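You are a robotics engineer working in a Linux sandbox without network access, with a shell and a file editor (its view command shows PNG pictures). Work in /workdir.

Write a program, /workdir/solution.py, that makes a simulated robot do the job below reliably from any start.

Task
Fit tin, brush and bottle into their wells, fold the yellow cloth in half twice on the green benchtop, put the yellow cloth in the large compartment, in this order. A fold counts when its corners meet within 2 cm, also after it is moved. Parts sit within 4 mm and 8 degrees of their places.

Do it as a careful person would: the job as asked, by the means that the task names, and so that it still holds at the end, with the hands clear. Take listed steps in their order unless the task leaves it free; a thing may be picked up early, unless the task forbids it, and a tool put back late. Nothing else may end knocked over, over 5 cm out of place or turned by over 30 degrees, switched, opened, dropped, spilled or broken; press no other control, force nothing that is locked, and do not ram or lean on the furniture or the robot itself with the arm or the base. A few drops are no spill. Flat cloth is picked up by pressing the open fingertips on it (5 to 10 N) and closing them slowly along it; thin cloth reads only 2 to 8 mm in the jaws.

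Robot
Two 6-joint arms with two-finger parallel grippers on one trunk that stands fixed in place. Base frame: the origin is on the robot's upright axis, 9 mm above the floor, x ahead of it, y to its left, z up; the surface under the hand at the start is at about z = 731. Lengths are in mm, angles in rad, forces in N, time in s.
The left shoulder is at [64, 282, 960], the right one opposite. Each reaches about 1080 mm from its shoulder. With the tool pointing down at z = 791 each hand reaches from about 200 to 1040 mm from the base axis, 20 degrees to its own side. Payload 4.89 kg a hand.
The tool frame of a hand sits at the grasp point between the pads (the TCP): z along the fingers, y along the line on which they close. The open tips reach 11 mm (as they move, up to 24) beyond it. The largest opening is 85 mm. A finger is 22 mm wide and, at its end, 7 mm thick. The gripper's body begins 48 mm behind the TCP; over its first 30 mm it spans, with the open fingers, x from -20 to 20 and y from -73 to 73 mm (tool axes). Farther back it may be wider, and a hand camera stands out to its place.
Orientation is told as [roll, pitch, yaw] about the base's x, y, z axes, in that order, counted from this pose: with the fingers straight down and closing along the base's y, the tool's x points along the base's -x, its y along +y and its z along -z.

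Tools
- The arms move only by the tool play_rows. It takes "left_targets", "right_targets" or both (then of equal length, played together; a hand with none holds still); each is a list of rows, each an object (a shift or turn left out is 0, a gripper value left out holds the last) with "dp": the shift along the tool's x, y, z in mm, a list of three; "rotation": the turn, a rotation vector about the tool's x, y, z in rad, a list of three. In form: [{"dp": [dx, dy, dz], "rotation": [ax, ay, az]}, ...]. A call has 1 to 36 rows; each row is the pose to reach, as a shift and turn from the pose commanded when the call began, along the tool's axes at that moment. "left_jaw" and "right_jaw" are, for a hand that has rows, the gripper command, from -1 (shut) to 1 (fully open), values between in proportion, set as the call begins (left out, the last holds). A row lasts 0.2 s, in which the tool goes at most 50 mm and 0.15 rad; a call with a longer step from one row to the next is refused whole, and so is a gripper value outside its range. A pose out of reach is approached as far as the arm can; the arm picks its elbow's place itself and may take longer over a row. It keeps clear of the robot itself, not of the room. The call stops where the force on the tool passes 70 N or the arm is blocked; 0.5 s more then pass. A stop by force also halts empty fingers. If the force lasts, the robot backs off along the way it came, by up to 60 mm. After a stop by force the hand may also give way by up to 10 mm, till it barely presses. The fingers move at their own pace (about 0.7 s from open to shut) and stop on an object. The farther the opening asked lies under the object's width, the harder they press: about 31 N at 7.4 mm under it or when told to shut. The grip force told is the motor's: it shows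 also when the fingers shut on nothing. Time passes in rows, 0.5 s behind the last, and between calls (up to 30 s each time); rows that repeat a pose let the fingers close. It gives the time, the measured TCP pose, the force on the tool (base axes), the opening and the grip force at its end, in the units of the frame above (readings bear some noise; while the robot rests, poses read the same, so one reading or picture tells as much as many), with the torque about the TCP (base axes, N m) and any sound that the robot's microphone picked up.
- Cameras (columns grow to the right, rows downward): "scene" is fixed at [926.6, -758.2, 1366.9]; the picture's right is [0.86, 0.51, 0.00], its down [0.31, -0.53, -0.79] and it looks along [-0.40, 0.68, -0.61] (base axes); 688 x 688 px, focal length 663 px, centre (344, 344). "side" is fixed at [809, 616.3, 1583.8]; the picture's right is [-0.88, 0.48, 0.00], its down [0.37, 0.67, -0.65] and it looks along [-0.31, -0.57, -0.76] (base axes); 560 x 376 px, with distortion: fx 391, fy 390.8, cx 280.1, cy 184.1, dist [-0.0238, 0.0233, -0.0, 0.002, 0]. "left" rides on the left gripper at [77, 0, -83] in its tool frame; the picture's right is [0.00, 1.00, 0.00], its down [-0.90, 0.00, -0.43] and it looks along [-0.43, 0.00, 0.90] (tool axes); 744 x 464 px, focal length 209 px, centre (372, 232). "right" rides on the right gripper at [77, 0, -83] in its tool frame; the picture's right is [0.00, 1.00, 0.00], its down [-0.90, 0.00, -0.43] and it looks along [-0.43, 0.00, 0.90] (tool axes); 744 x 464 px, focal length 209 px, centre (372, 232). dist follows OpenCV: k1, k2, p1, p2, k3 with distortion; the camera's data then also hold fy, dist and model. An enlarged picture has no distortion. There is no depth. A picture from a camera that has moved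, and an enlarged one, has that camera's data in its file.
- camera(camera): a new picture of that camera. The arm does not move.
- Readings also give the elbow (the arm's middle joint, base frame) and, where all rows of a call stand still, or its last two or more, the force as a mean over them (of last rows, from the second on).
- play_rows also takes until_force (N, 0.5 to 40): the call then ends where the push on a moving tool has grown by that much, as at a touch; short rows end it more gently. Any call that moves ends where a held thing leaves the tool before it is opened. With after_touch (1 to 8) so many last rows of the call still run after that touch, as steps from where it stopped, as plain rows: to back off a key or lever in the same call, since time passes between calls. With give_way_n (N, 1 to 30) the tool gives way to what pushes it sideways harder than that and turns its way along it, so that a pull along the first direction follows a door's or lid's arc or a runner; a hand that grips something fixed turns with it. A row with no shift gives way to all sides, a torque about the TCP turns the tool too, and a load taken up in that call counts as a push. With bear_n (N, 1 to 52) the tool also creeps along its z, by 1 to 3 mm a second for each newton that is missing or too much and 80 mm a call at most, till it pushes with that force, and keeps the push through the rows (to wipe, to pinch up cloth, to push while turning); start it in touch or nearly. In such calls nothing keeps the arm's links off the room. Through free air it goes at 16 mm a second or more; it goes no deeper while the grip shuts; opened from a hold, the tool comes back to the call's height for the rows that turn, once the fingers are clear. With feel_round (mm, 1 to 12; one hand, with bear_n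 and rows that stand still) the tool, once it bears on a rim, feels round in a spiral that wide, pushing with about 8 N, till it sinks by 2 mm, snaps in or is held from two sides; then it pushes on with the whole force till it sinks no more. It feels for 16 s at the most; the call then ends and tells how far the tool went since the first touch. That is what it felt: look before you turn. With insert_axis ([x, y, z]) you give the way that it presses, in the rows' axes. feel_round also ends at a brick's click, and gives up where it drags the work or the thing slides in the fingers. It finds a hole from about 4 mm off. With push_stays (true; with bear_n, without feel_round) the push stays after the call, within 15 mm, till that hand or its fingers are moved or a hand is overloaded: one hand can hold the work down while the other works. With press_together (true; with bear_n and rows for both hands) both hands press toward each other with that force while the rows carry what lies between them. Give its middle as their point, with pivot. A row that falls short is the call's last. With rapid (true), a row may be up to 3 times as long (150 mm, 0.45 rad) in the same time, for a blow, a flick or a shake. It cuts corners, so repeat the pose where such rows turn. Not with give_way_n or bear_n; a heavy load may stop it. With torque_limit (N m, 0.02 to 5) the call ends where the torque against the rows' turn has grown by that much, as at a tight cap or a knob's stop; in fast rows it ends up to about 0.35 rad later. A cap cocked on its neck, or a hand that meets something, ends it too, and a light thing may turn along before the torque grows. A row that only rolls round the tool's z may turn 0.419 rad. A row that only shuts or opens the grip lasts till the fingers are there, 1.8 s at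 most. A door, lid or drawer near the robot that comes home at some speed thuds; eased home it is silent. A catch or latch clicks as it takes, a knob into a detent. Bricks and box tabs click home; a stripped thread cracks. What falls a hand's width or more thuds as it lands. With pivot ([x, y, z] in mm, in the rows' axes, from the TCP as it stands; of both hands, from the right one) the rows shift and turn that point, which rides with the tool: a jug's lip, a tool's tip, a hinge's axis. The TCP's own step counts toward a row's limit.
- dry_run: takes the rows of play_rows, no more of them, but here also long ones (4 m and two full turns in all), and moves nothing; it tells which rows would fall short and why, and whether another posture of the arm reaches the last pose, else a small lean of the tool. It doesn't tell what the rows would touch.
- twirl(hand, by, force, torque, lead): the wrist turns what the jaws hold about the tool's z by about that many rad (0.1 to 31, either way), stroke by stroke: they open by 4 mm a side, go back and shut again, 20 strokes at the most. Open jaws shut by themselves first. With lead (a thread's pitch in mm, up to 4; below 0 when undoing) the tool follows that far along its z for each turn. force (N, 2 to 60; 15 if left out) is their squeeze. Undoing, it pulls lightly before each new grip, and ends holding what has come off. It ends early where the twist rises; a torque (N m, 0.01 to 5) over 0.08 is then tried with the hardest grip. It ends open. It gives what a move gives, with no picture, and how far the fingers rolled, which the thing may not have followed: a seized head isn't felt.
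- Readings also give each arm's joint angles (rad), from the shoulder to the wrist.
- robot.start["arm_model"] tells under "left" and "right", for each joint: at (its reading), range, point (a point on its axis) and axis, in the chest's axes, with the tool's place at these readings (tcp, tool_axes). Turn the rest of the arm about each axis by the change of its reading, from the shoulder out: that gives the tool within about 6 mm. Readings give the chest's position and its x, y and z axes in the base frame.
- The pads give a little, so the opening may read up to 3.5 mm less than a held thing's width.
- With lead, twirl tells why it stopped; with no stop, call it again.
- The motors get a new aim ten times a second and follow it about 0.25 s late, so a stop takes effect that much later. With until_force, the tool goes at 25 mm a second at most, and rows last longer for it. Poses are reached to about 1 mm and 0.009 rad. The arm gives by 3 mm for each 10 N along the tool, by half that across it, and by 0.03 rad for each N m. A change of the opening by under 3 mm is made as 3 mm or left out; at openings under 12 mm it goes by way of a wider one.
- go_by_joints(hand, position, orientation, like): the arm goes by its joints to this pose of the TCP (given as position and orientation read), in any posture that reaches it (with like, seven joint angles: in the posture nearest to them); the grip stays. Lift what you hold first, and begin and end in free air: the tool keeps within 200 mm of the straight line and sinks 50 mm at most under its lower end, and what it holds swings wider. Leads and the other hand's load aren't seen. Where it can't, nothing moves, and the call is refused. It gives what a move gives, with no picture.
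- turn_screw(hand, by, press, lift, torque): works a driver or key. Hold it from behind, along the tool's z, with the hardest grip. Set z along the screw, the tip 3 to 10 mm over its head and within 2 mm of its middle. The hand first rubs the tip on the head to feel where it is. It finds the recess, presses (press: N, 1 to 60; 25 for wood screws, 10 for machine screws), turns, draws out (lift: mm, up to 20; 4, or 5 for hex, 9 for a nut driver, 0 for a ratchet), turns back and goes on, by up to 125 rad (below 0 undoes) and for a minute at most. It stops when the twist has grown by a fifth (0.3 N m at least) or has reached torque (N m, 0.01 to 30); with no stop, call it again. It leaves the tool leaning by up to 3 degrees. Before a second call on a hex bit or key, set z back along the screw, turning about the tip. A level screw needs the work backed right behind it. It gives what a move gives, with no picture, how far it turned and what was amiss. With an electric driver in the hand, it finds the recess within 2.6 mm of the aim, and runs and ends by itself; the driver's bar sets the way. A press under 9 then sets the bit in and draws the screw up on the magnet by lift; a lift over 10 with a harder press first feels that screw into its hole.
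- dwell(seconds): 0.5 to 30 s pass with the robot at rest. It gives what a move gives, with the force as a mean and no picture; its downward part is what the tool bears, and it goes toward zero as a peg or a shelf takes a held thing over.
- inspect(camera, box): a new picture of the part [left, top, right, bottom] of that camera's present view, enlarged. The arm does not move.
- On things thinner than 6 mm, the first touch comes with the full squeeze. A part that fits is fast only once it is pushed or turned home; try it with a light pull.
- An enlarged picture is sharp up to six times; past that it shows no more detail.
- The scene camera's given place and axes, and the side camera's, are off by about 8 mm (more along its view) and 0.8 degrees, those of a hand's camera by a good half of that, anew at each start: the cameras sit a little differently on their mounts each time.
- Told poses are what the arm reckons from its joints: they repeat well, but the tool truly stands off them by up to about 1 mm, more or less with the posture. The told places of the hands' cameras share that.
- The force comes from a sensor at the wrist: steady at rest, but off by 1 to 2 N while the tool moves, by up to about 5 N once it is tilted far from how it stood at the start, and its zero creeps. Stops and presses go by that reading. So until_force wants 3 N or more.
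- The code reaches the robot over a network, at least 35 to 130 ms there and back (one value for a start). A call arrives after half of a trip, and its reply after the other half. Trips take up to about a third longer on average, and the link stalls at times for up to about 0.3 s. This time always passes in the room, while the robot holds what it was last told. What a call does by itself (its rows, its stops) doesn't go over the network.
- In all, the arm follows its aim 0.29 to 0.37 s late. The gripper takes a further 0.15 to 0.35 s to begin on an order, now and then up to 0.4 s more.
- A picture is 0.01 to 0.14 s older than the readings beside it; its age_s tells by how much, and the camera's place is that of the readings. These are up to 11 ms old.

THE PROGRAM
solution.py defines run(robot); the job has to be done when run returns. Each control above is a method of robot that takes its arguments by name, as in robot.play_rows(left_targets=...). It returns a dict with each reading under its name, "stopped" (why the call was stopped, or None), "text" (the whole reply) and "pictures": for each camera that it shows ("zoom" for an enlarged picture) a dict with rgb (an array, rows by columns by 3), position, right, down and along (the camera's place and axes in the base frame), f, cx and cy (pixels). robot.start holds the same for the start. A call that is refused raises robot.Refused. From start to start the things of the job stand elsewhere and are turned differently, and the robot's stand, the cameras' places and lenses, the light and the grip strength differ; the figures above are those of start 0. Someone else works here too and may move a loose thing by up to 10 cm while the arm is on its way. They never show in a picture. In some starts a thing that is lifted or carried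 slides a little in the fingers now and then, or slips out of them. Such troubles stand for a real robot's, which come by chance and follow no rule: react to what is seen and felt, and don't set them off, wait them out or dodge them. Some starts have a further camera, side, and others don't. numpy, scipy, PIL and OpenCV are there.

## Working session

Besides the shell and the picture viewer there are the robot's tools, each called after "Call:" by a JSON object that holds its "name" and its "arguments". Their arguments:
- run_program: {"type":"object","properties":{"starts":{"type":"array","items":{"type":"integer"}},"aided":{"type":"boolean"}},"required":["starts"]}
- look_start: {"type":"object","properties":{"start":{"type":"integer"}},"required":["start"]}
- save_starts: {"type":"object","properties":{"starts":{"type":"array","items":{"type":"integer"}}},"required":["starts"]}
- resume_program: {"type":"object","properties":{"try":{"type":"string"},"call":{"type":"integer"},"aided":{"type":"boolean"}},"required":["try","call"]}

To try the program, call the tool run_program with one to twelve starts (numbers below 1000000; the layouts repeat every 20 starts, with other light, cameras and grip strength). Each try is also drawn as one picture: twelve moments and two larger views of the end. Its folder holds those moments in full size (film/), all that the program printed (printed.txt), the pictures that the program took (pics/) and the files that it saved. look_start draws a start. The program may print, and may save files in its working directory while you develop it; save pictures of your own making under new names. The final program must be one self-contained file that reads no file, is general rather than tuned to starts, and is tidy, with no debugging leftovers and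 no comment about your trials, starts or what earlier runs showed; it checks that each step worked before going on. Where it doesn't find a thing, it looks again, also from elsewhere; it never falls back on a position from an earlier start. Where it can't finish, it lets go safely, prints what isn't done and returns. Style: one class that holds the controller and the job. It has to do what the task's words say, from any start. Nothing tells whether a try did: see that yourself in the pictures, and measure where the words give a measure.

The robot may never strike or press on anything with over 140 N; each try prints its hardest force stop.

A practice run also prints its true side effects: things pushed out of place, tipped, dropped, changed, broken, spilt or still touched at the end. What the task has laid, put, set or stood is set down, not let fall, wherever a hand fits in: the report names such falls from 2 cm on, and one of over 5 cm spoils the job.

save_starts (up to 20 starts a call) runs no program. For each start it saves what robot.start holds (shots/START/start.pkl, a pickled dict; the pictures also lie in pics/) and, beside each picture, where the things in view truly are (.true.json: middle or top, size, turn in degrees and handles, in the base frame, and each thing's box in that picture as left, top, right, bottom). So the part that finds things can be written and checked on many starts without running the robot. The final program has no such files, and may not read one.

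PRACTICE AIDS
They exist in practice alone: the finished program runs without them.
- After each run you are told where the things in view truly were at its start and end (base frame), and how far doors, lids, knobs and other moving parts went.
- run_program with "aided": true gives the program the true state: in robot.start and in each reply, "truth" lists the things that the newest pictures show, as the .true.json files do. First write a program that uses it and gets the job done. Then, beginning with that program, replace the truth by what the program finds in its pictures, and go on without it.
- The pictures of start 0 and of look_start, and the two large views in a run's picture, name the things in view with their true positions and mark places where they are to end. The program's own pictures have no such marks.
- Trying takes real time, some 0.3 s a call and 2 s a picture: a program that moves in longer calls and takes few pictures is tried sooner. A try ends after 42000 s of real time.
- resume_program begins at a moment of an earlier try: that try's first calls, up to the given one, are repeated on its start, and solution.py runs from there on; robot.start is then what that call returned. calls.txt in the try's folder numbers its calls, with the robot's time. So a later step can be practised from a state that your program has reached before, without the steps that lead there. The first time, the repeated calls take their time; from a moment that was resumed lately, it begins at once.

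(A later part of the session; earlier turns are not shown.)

View /workdir/view/m2.jpg

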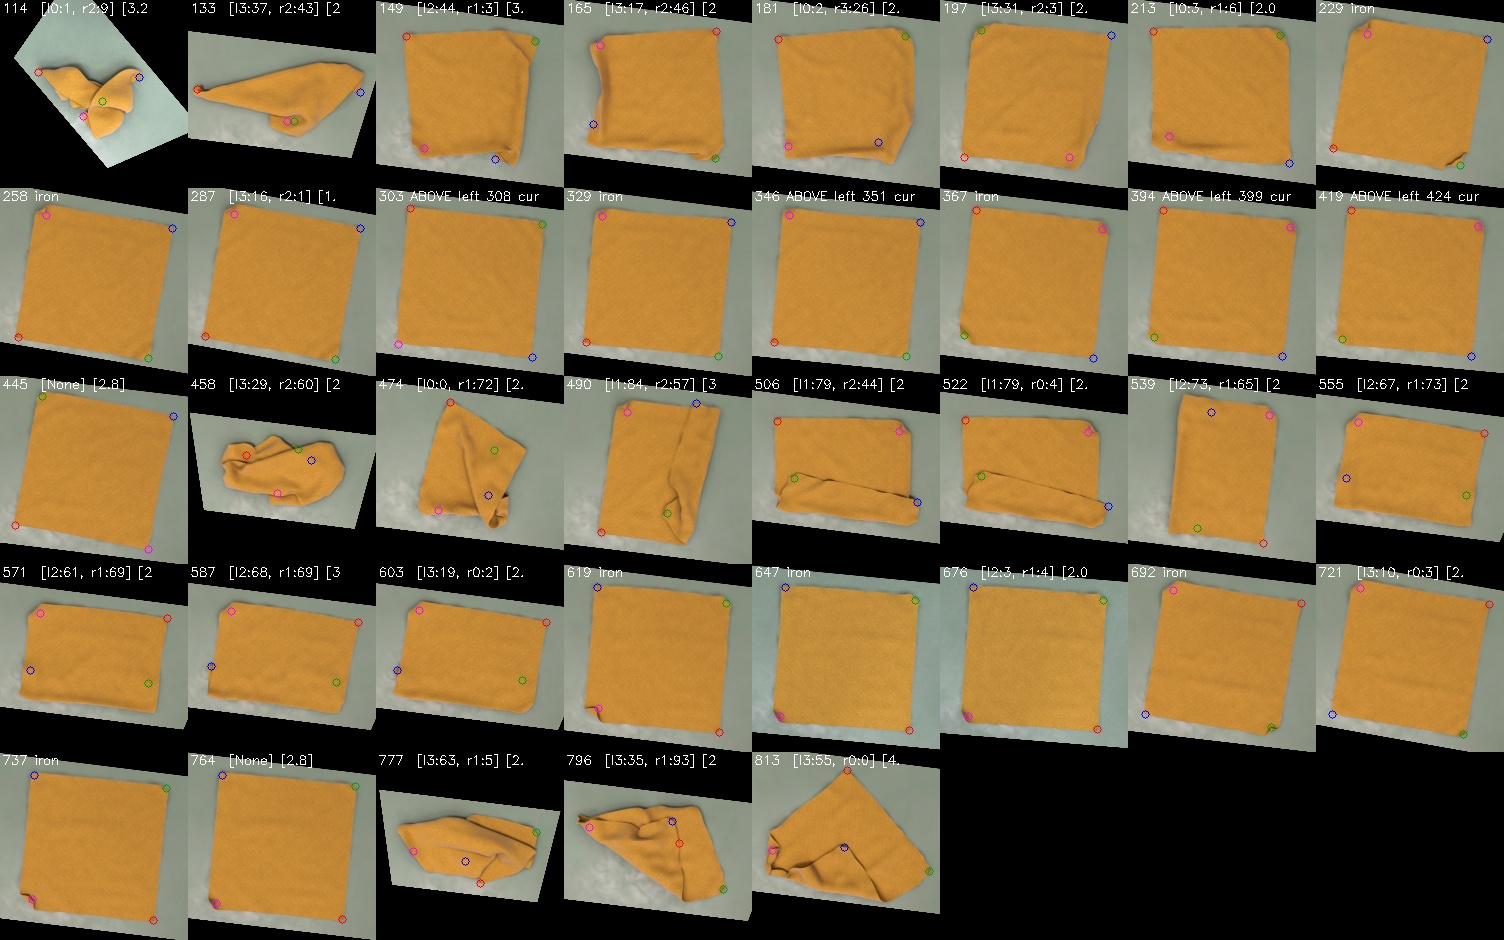

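View /workdir/view/m.jpg

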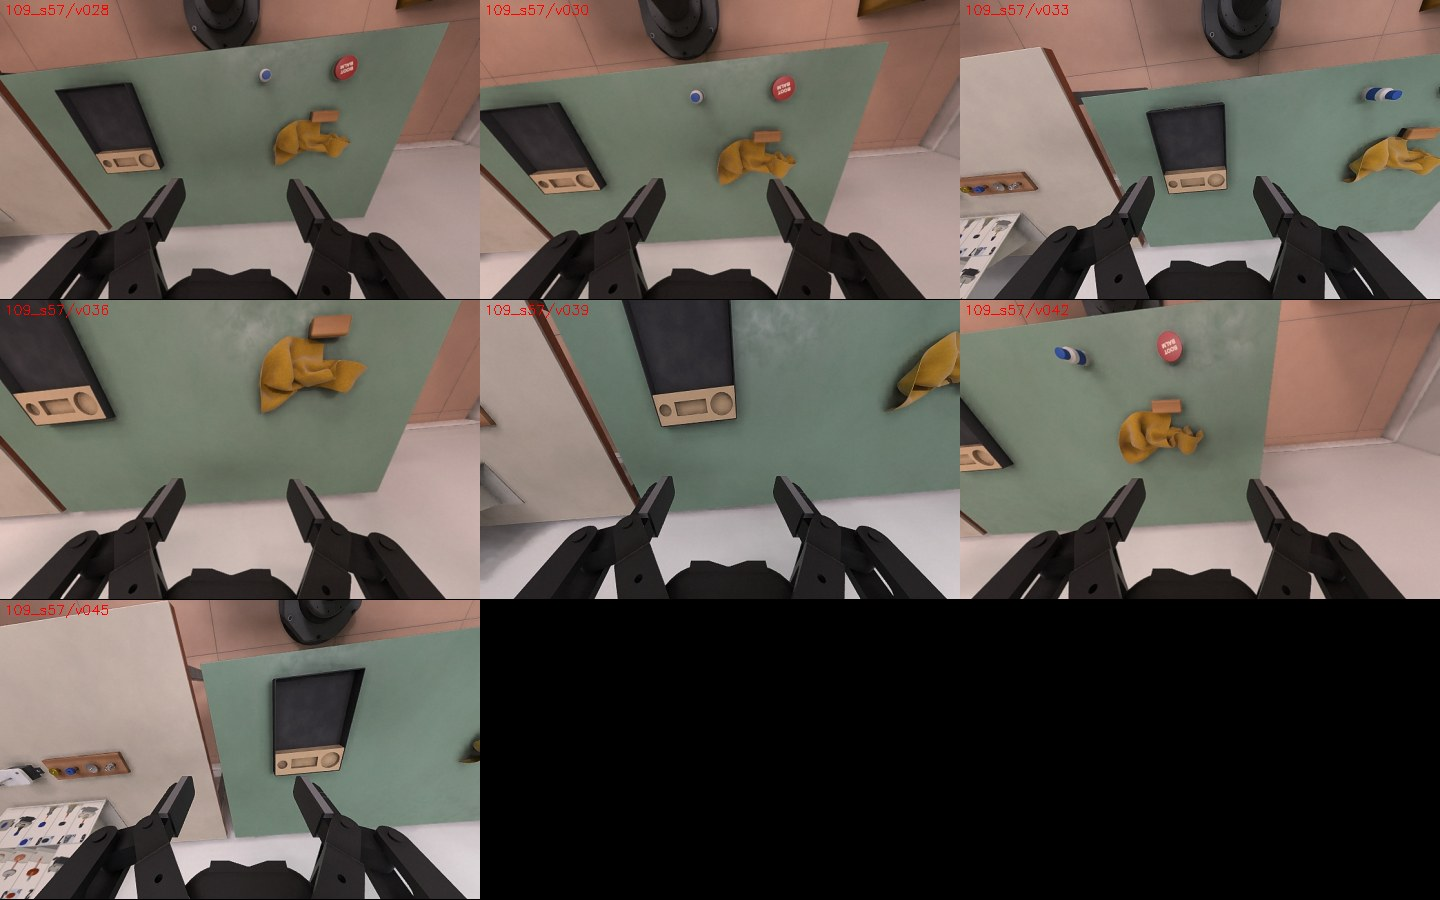

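```bash
cd /workdir && ls && wc -l src/* && cat src/00_head* src/10_motion* src/20_camera*
```

```text
__pycache__
a1.py
a10.py
a11.py
a12.py
a13.py
a14.py
a15.py
a16.py
a17.py
a18.py
a19.py
a2.py
a20.py
a21.py
a3.py
a4.py
a5.py
a6.py
a7.py
a8.py
a9.py
b1.py
b2.py
b3.pk
b3.py
b4.py
b5.py
b6.py
b7.py
b8.py
b9.py
build.sh
c1.py
c2.py
c3.py
c4.py
c5.py
core.py
crop.py
d1.py
d2.py
d3.py
dev.py
ed.py
exp
geo.py
kin.py
lg.sh
looks.sh
mk.sh
mont.py
names.py
pics
rep.sh
runs
scan.pk
scan.py
scan2.py
scan3.py
scan4.py
sh.sh
shots
solution.py
src
src_old_047
src_old_053
src_old_060
src_old_079
src_old_100
src_old_102
src_old_104
start0
t1.py
util.py
view
  187 src/00_head.py
  151 src/10_motion.py
  147 src/20_camera.py
  134 src/30_survey.py
  327 src/40_parts.py
  326 src/50_spread.py
  186 src/60_fold.py
   51 src/90_job.py
 1509 total
"""Packs a boot-care box: tin, brush and bottle go into their wells, then the yellow cloth is
spread, folded in half twice and laid into the large compartment.

Lengths are in mm, angles in rad. A hand's pose is [x, y, z, yaw, lean_x, lean_y]: the fingers
point down, leaning toward the horizontal vector `lean` by its length. A place on the bench is
[x, y, angle].
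"""
import cv2
import numpy as np
from scipy import ndimage
from scipy.optimize import least_squares
from scipy.spatial.transform import Rotation

HANDS = ("left", "right")
SIDE = {"left": 1.0, "right": -1.0}
OTHER = {"left": "right", "right": "left"}
OPEN = 85.0
BENCH_AREA = ((700.0, 0.0), (450.0, 900.0))  # middle and half size of the area in which things are looked for

# The box, measured from the middle of its insert: first toward the insert's outer long side,
# then along the insert toward the tin's well.
INSERT_HALF = (40.0, 103.0)
INSERT_HEIGHT, FLOOR_HEIGHT = 28.0, 4.0
BOX_MIDDLE, BOX_HALF = (-103.0, 0.0), (146.0, 106.0)
COMPARTMENT_MIDDLE, COMPARTMENT_HALF = (-143.0, 0.0), 102.0
WELL_DEPTH = 10.0

# half: half length and half width of the outline seen from above, which lies at `outline_z`;
# width: across the jaws; tips: height of the fingertips over the part's foot while it is held.
PARTS = {
    "tin": dict(half=(28.0, 28.0), outline_z=21.5, height=25.0, width=56.0, tips=13.5,
                well=68.0, well_half=(29.0, 29.0)),
    "brush": dict(half=(40.0, 17.0), outline_z=22.0, height=28.0, width=34.0, tips=13.0,
                  well=-12.0, well_half=(18.0, 41.0)),
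    "bottle": dict(half=(10.0, 10.0), outline_z=61.5, height=66.0, width=30.0, tips=18.0,
                   well=-81.0, well_half=(16.0, 16.0)),
}
# The same for parts that have fallen over, with the quarter turns that set them upright.
FALLEN = {
    "tin": dict(outline_z=23.0, height=25.0, width=56.0, tips=6.0, turns=2),
    "brush": dict(outline_z=32.0, height=34.0, width=80.0, tips=6.0, turns=1),
    "bottle": dict(outline_z=22.0, height=30.0, width=30.0, tips=6.0, turns=1),
}
CARRYING_HEIGHT = 18.0

HEAP_HEIGHT = 85.0
CLOTH_SIDE = 305.0
LAYING_LEAN = 0.7
RIDGE_INSET = 14.0  # how far from its ends the midline is pinched
HALVED = ((-157, -20), (157, -20), (157, 140), (-157, 140))  # the halved cloth, seen from between the fingertips
FACE_GRIP = (33.0, -24.0)  # where it is gripped for the second fold, seen from its near open corner
LANDING_SHIFT = {"left": (-4.0, 1.0), "right": (4.0, 1.0)}  # from the grips' mirror images: ahead and aside
TWO_LAYERS = 2.15  # the jaws stay wider than this on two layers of cloth
MOST_CURL = 8.0  # a far corner that stands higher may be tucked under by the first fold
MOST_SHORTFALL = 13.5  # how far a layer may end from the rim near corners that are to meet

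# What a fold leaves: the lengths of its sides, their tolerance, and the places where corners are to meet.
ONCE_FOLDED = dict(sides=(318, 157, 318, 157), tolerance=11, meeting=[2, 3])
TWICE_FOLDED = dict(sides=(156, 156, 156, 156), tolerance=23, meeting=[2])

# The midline's way to its place as the hanging halves are laid down: aside, height and lean.
LAYING_WAY = ((300, 165, 0.55), (200, 115, 0.6), (60, 45, 0.7), (0, 15, 0.7))

# The left jaws' way, seen from the halved cloth's near open corner: ahead, aside, height, lean and opening;
# then the right hand's shift ahead and aside, and its height. It raises the cloth over the lower finger.
SCOOPING_WAY = ((2, -66, 45, 0.7, 66, 0, 0, 15), (10, -66, 29, 0.85, 66, 15, 27, 86), (64, -66, 32, 1.0, 66, 15, 27, 86),
                (52, -66, 32, 1.0, 30, 15, 27, 86), (48, -52, 32, 1.0, 30, 10, 15, 65), (43, -26, 30, 1.0, 14, 4, 0, 42))

# The fingertips' way around the second crease: ahead and up in lengths of the flap, the left hand's
# lean, the right hand's roll, and its lean.
FOLDING_ARC = ((-0.8, 0.36, 0.65, 0.45, 0.95), (-0.4, 0.74, 0.2, 1.1, 1.2), (0.0, 0.95, -0.15, 1.7, 1.2),
               (0.45, 0.8, -0.55, 2.3, 1.1), (0.8, 0.41, -0.7, 2.6, 0.85), (0.93, 0.21, -0.7, 2.6, 0.8),
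               (1.0, 0.13, -0.7, 2.6, 0.8))

# The closed corner's way around the compartment's middle: ahead, aside, height and turn. The cloth
# trails along the near wall and is then swung square.
STOWING_WAY = ((-115, 220, 70, -2.0), (-75, 110, 100, -1.55), (-45, -20, 110, -1.4), (10, -40, 90, -1.05),
               (52, -53, 45, -0.8), (73, -69, 14, -0.8))


def vec(*values):
    return np.array(values, float)


def norm(v):
    return np.linalg.norm(v, axis=-1)


def unit(v):
    return np.asarray(v, float) / np.maximum(norm(v), 1e-9)[..., None]


def heading(angle):
    return vec(np.cos(angle), np.sin(angle))


def bearing(v):
    return np.arctan2(v[1], v[0])


def wrap(angle, period=2 * np.pi):
    return (angle + period / 2) % period - period / 2


def turned(points, angle):
    return np.asarray(points, float) @ np.array([heading(angle), heading(angle + np.pi / 2)])


def placed(points, place):
    return turned(points, place[2]) + place[:2]


def rectangle(half):
    return np.array([(-1, -1), (1, -1), (1, 1), (-1, 1)]) * np.asarray(half, float)


def pose(xy, z, yaw=0.0, lean=(0.0, 0.0)):
    return vec(xy[0], xy[1], z, yaw, lean[0], lean[1])


def at_height(q, z):
    return pose(q, z, q[3], q[4:])


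def drawn_back(q, distance):
    """The pose moved against the direction in which its fingers point."""
    return q - np.append(distance * tool_axes(q)[:, 2], np.zeros(3))


def tool_axes(q):
    turn = Rotation.from_rotvec([q[5], -q[4], 0]) * Rotation.from_rotvec([0, 0, q[3]])
    return turn.as_matrix() @ np.diag([-1.0, 1.0, -1.0])


def tip_length(opening):
    """How far the fingertips reach beyond the grasp point at this opening."""
    return np.interp(opening, [0, 20, 40, 60, 85], [23.8, 24.1, 22.3, 18.8, 10.8])


def contour(points):
    return np.ascontiguousarray(points, np.float32)


def extent(points):
    """The middle, the short side and the long side of the smallest rectangle around the points."""
    corners = np.float64(cv2.boxPoints(cv2.minAreaRect(contour(points))))
    return corners.mean(axis=0), *sorted((corners[1] - corners[0], corners[2] - corners[1]), key=norm)


def area_around(points, margin):
    return (points.max(axis=0) + points.min(axis=0)) / 2, np.ptp(points, axis=0) / 2 + margin


def resampled(polygon, step):
    """Evenly spaced points along a closed polygon, counter-clockwise."""
    if cv2.contourArea(contour(polygon), oriented=True) < 0:
        polygon = polygon[::-1]
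    ring = np.vstack([polygon, polygon[:1]])
    along = np.append(0, np.cumsum(norm(np.diff(ring, axis=0))))
    marks = np.arange(0, along[-1] - step / 2, step)
    return np.column_stack([np.interp(marks, along, coordinate) for coordinate in ring.T])


def depth_inside(polygon, point):
    """Distance of a point from a polygon's rim, negative outside."""
    return cv2.pointPolygonTest(contour(polygon), (float(point[0]), float(point[1])), True)


class BootCareJob:
    """The controller and the job. A step that cannot be finished raises RuntimeError."""

    def __init__(self, robot):
        self.robot = robot
        self.reading = robot.start
        self.asked = dict.fromkeys(HANDS, OPEN)
        self.mount = {hand: np.zeros(6) for hand in HANDS}
        self.bench_z = 740.0
        self.bench = None
        self.box = None
        self.places = {}
        self.seated = []
        self.heap = None
        self.stage = None
        self.ridge = None
        self.let_go_at = [vec(0, 0)]
        self.stowed = False

    # ------------------------------------------------------------------ arms

    def where(self, hand):
        """The measured pose; its yaw is counted along the wrist's own range of turn."""
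        turn = Rotation.from_euler("xyz", self.reading[hand + "_orientation"]).as_matrix()
        lean = unit(-turn[:2, 2]) * np.arccos(np.clip(turn[2, 2], -1, 1))
        ahead = Rotation.from_rotvec([-lean[1], lean[0], 0]).apply(turn[:, 0])
        joints = self.reading[hand + "_joint angles"]
        rough = SIDE[hand] * (joints[6] - joints[0])
        position = self.reading[hand + "_position"]
        return pose(position, position[2], rough + wrap(bearing(ahead) - rough), lean)

    def opening(self, hand):
        return self.reading[hand + "_width"]

    def arm_base(self, hand):
        return vec(*self.robot.start["arm_model"][hand]["point"][0][:2])

    def arm_bearing(self, hand, xy):
        """The direction in which the arm stretches when its wrist stands over xy."""
        away = xy[:2] - self.arm_base(hand)
        return bearing(away) + SIDE[hand] * np.arcsin(134 / max(norm(away), 135))

    def spare_reach(self, hand, q):
        """How much farther the arm could stretch or fold at this pose."""
        along = tool_axes(q)[:, 2]
        wrist = q[:3] - 242 * along
        angle = self.arm_bearing(hand, wrist)
        wrist = wrist - 100 * unit(np.cross([*heading(angle + np.pi / 2), 0], -along))
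        out = (wrist[:2] - self.arm_base(hand)) @ heading(angle)
        stretch = np.hypot(out, wrist[2] - 960)
        return min(805 - stretch, stretch - 220, out - 80)

    def handier(self, xy):
        return max(HANDS, key=lambda hand: self.spare_reach(hand, self.tip_pose(xy, 0, 0)))

    def easy_yaw(self, hand, xy, yaw, period=np.pi):
        """Of the yaws that equal `yaw` up to `period`, the one that twists the wrist least."""
        straight = self.arm_bearing(hand, xy)
        return straight + wrap(yaw - straight, period)

    def rows_for(self, hand, path):
        start, rows, turn = self.where(hand), [], np.zeros(3)
        axes = tool_axes(start)
        for q in path:
            short = Rotation.from_matrix(axes.T @ tool_axes(q)).as_rotvec()
            turn = min(short, short - 2 * np.pi * unit(short), key=lambda way: norm(way - turn))
            rows.append(dict(dp=(axes.T @ (q[:3] - start[:3])).tolist(), rotation=turn.tolist()))
        return rows

    def play(self, paths, jaws=None, **options):
        """Plays lists of poses, one pose a row; tells whether all of them ran."""
        self.asked.update(jaws or {})
        for first in range(0, max(max(map(len, paths.values())) - 1, 1), 35):
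            call = {hand + "_targets": self.rows_for(hand, path[first:first + 36]) for hand, path in paths.items()}
            for hand, opening in (jaws or {}).items():
                call[hand + "_jaw"] = float(np.clip(2 * opening / OPEN - 1, -1, 1))
            try:
                self.reading = self.robot.play_rows(**call, **options)
            except self.robot.Refused:  # the arm fell short of the rows before these
                return False
            if self.reading["stopped"]:
                return False
        return True

    def paths_through(self, goals, step, turn_step):
        """For each hand the poses, at most `step` apart, that lead through its goals in step with the other."""
        ways = np.array([np.vstack([self.where(hand), goal]) for hand, goal in goals.items()]).swapaxes(0, 1)
        rows = []
        for start, end in zip(ways, ways[1:]):
            change = end - start
            turn = abs(change[:, 3]) + norm(change[:, 4:])
            count = int(np.ceil(max(norm(change[:, :3]).max() / step, turn.max() / turn_step, 1)))
            rows += [start + change * (i + 1) / count for i in range(count)]
        return {hand: [row[i] for row in rows] for i, hand in enumerate(goals)}

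    def move(self, goals, step=40.0, jaws=None, rest=0, **options):
        paths = self.paths_through(goals, step, 0.4 if options.get("rapid") else 0.13)
        return self.play({hand: path + path[-1:] * rest for hand, path in paths.items()}, jaws, **options)

    def can_move(self, goals):
        """Whether the arms get through these poses without meeting a limit or each other."""
        paths = self.paths_through(goals, 120, 0.4)
        reply = self.robot.dry_run(**{hand + "_targets": self.rows_for(hand, path[:36]) for hand, path in paths.items()})
        return "fall short" not in reply["text"]

    def fingertips(self, hand):
        return drawn_back(self.where(hand), -tip_length(0))[:3] - [0, 0, self.bench_z]

    def tip_pose(self, xy, height, yaw, lean=(0.0, 0.0)):
        """The pose at which the shut fingertips are at xy, `height` over the bench."""
        return drawn_back(pose(xy, self.bench_z + height, yaw, lean), tip_length(0))

    def reaching(self, hand, xy, height, yaw, lean=(0.0, 0.0), across=None):
        """A tip pose that leans as far as the arm needs to get there, if given only along `across`."""
        outward = unit(xy - self.arm_base(hand))
        if across is not None:
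            outward = across * np.sign(across @ outward)
        straight = self.arm_bearing(hand, xy)
        yaw = straight + np.clip(yaw - straight, -2.8, 2.8)
        for more in np.arange(0, 1.0 if across is None else 0.35, 0.02):
            q = self.tip_pose(xy, height, yaw, lean + more * outward)
            if self.spare_reach(hand, q) > 15:
                break
        return q

    def settle(self, hand, goal):
        """Goes to a pose and corrects what is left of the error."""
        for _ in range(3):
            free = self.move({hand: goal}, step=20, rest=1, until_force=8)
            error = self.where(hand) - goal
            if not free or (norm(error[:2]) < 0.35 and abs(error[3:]).max() < 0.007):
                break

    def grip(self, jaws, rows=5, **options):
        return self.play({hand: [self.where(hand)] * rows for hand in jaws}, jaws, **options)

    def touch_down(self, hand, lowest, force=4.0, step=4.0):
        """Lowers the hand until it touches something; tells whether it did."""
        return not self.move({hand: at_height(self.where(hand), lowest)}, step, until_force=force)

    def rise(self, hand, height, step=40.0):
        here = self.where(hand)
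        if here[2] < self.bench_z + height - 3:
            return self.move({hand: at_height(here, self.bench_z + height)}, step)
        return True

    def rest_pose(self, hand):
        outward = SIDE[hand] * 0.7
        xy = self.arm_base(hand) + 450 * heading(outward)
        return pose(xy, self.bench_z + 280, self.arm_bearing(hand, xy))

    def way_to(self, hand, goal):
        """Poses that lead an empty hand to a goal over everything that stands on the bench."""
        here, safe = self.where(hand), self.bench_z + 130
        if norm(goal[:2] - here[:2]) < 12:
            return [here, here, goal]
        return [at_height(here, max(here[2], safe)), at_height(goal, max(goal[2], safe)), goal]

    def withdraw(self, *hands):
        ways = {hand: self.way_to(hand, self.rest_pose(hand)) for hand in hands
                if norm((self.where(hand) - self.rest_pose(hand))[:3]) > 30 and not self.has_cloth(hand)}
        if ways:
            self.move(ways, step=48)

    def travel(self, hand, goal, opening=None, rest=0):
        """Takes an empty hand to a pose, once the other arm has withdrawn to its side."""
        self.withdraw(OTHER[hand])
        jaws = None if opening is None else {hand: opening}
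        return self.move({hand: self.way_to(hand, goal)}, step=48, jaws=jaws, rest=rest)

    # --------------------------------------------------------------- cameras

    @staticmethod
    def remounted(view, mount):
        """The view with its camera shifted and turned by `mount`, in the camera's own axes."""
        return dict(view, position=view["position"] + view["axes"] @ mount[:3],
                    axes=view["axes"] @ Rotation.from_rotvec(mount[3:]).as_matrix())

    def calibrated(self, view):
        return self.remounted(dict(view, **view["told"]), self.mount[view["hand"]])

    @staticmethod
    def project(view, xy, z):
        points = np.concatenate([xy, np.broadcast_to(z, xy.shape[:-1])[..., None]], -1)
        seen = (points - view["position"]) @ view["axes"]
        return view["centre"] + view["f"] * seen[..., :2] / np.maximum(seen[..., 2:], 1.0)

    @staticmethod
    def on_plane(view, pixels, z):
        rays = (pixels - view["centre"]) / view["f"] @ view["axes"][:, :2].T + view["axes"][:, 2]
        drop = np.asarray(z - view["position"][2])[..., None]
        return view["position"][:2] + rays[..., :2] * drop / rays[..., 2:]

    @staticmethod
    def balanced(rgb):
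        """The picture scaled so that the bench, its greenest large area, reads (1, 1, 1)."""
        image = cv2.GaussianBlur(np.float32(rgb), (0, 0), 0.7) + 6
        colours = cv2.resize(image, None, fx=0.2, fy=0.2, interpolation=cv2.INTER_AREA).reshape(-1, 3)
        colours = colours[colours[:, 1] > 0.45 * np.percentile(colours[:, 1], 85)]
        tint = np.log(colours[:, ::2] / colours[:, 1:2])
        bench = tint[:, 0] <= np.percentile(tint[:, 0], 15)
        for _ in range(3):
            distance = norm(tint - np.median(tint[bench], axis=0))
            bench = distance <= max(0.05, np.percentile(distance, 2))
        return image / np.median(colours[bench], axis=0)

    def look(self, hand, area=None, z=None):
        """A picture from a hand's camera, enlarged to the points `area` at height z if given."""
        if area is None:
            picture = self.robot.camera(camera=hand)["pictures"][hand]
        else:
            whole, here = self.robot.start["pictures"][hand], self.where(hand)
            size = vec(*whole["rgb"].shape[1::-1])
            axes = tool_axes(here)
            camera = dict(position=here[:3] + axes @ vec(77, 0, -83), f=whole["f"], centre=size / 2,
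                          axes=axes @ np.array([[0, -0.902, -0.432], [1, 0, 0], [0, -0.432, 0.902]]))
            pixels = self.project(self.remounted(camera, self.mount[hand]), area, z)
            low = np.clip(pixels.min(axis=0) - 3, 0, size - 40)
            high = np.clip(pixels.max(axis=0) + 3, low + 40, size)
            picture = self.robot.inspect(camera=hand, box=[int(v) for v in (*low, *high)])["pictures"]["zoom"]
        told = dict(position=vec(*picture["position"]),
                    axes=np.array([picture["right"], picture["down"], picture["along"]], float).T)
        return self.calibrated(dict(hand=hand, told=told, f=picture["f"], image=self.balanced(picture["rgb"]),
                                    centre=vec(picture["cx"], picture["cy"]) - 0.5))

    def vantage(self, hand, xy, height, yaw=None, spare=25.0):
        """A pose whose camera looks at xy from `height` over the bench, or from as near as it gets."""
        yaw = self.arm_bearing(hand, xy) if yaw is None else yaw
        ahead, homeward = heading(yaw), unit(self.arm_base(hand) + vec(450, 0) - xy)
        for shortfall in np.arange(0, 900, 10):
            eye = xy + shortfall * homeward
            q = pose(eye, self.bench_z + height, yaw, ahead * 0.9 * np.arctan2((xy - eye) @ ahead, height))
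            q[:3] -= tool_axes(q) @ vec(77, 0, -83)
            if self.spare_reach(hand, q) > spare:
                break
        return q

    def plan_view(self, view, middle, half, z, cell):
        """The picture laid onto a level plane: its colours, and the point that each cell stands for."""
        xs, ys = (np.arange(m - h, m + h + cell / 2, cell) for m, h in zip(middle, np.broadcast_to(half, 2)))
        points = np.dstack(np.meshgrid(xs, ys, indexing="ij"))
        pixels = np.float32(self.project(view, points, z))
        blur = 0.4 * cell * view["f"] / norm(view["position"] - [*middle, z])
        image = cv2.GaussianBlur(view["image"], (0, 0), blur) if blur > 0.6 else view["image"]
        colours = cv2.remap(image, pixels[..., 0], pixels[..., 1], cv2.INTER_LINEAR, borderValue=(0.01,) * 3)
        return colours, points

    @staticmethod
    def region(polygon, points):
        """The mask of a plan view's cells that lie within a polygon."""
        cells = (polygon - points[0, 0]) / (points[1, 1] - points[0, 0])
        return cv2.fillPoly(np.zeros(points.shape[:2], np.uint8), [np.int32(np.round(cells[:, ::-1]))], 1) > 0

    @staticmethod
    def tints(colours):
        """Masks for the bench's green and for the colours of the things on it."""
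        red, green, blue = np.moveaxis(np.log(colours), -1, 0)
        a, b = red - green, blue - green
        hue = np.degrees(np.arctan2(b - 0.12, a - 0.16))
        lit = colours.max(axis=-1) > 0.25
        warm = lit & (a - b > 0.2) & (a > 0.1)
        return dict(bench=(abs(a) < 0.075) & (abs(b) < 0.12) & (green > -0.9), warm=warm,
                    red=warm & (a > 0.45) & (hue > np.where(a > 0.62, -48, -36)), blue=lit & (b - a > 0.33),
                    pale=~warm & (a > 0.08) & (green > -0.3), dark=colours.max(axis=-1) < 0.62,
                    redness=a, yellowness=-b)

    @staticmethod
    def blobs(mask, points, least):
        """The outlines of a mask's patches of at least `least` square mm, largest first."""
        contours = cv2.findContours(np.uint8(mask), cv2.RETR_EXTERNAL, cv2.CHAIN_APPROX_NONE)[0]
        outlines = [np.float32(points[c[:, 0, 1], c[:, 0, 0]]) for c in contours]
        return sorted((o for o in outlines if cv2.contourArea(o) >= least), key=cv2.contourArea, reverse=True)

    @staticmethod
    def outline(half, middle=(0.0, 0.0), inward=False):
        """Points and normals [x, y, nx, ny] along a circle, or a rectangle if the halves differ."""
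        if half[0] == half[1]:
            normals = np.array([heading(a) for a in np.linspace(0, 2 * np.pi, 40, endpoint=False)])
            points = normals * half[0]
        else:
            corners = rectangle(half)
            sides = np.roll(corners, -1, axis=0) - corners
            shares = np.linspace(0.2, 0.8, 14) if min(half) < 30 else np.linspace(0.05, 0.95, 24)
            points = (corners[:, None] + sides[:, None] * shares[:, None]).reshape(-1, 2)
            normals = np.repeat(unit(turned(sides, -np.pi / 2)), len(shares), axis=0)
        return np.hstack([points + middle, -normals if inward else normals])

    def find_edges(self, view, image, outline, place, z, span):
        """The pixels where `image` falls most steeply along the normals of a placed outline."""
        points, normals = placed(outline[:, :2], place), turned(outline[:, 2:], place[2])
        steps = np.linspace(-span, span, 61)
        pixels = self.project(view, points[:, None] + steps[:, None] * normals[:, None], np.reshape(z, (-1, 1)))
        profile = ndimage.map_coordinates(image, [pixels[..., 1], pixels[..., 0]], order=1, mode="nearest")
        fall = -ndimage.gaussian_filter1d(profile, 2.0, axis=1, order=1, mode="nearest")
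        near_peak = abs(np.arange(len(steps)) - fall.argmax(axis=1)[:, None]) <= 9
        weight = np.maximum(fall - 0.6 * fall.max(axis=1, keepdims=True), 0) * near_peak + 1e-9
        offsets = weight @ steps / weight.sum(axis=1)
        return self.project(view, points + offsets[:, None] * normals, z)

    def edge_errors(self, view, edges, outline, place, z):
        gaps = self.on_plane(view, edges, z) - placed(outline[:, :2], place)
        return (gaps * turned(outline[:, 2:], place[2])).sum(axis=1)

    def fit_outline(self, view, image, outline, place, z, spans):
        """Fits a level outline to a picture's edges. Gives its place, the height that its size
        speaks for, the edges, and the share of them that lie on it."""
        guess = vec(*place, z)
        for span in spans:
            edges = self.find_edges(view, image, outline, guess[:3], guess[3], span)
            start = guess

            def errors(x):
                return np.append(self.edge_errors(view, edges, outline, x[:3], x[3]), 0.01 * (x - start))

            guess = least_squares(errors, start, loss="cauchy", f_scale=span / 6, x_scale=[1, 1, 0.02, 3]).x
        return guess[:3], guess[3], edges, np.mean(abs(errors(guess)[:-4]) < 0.6)
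```

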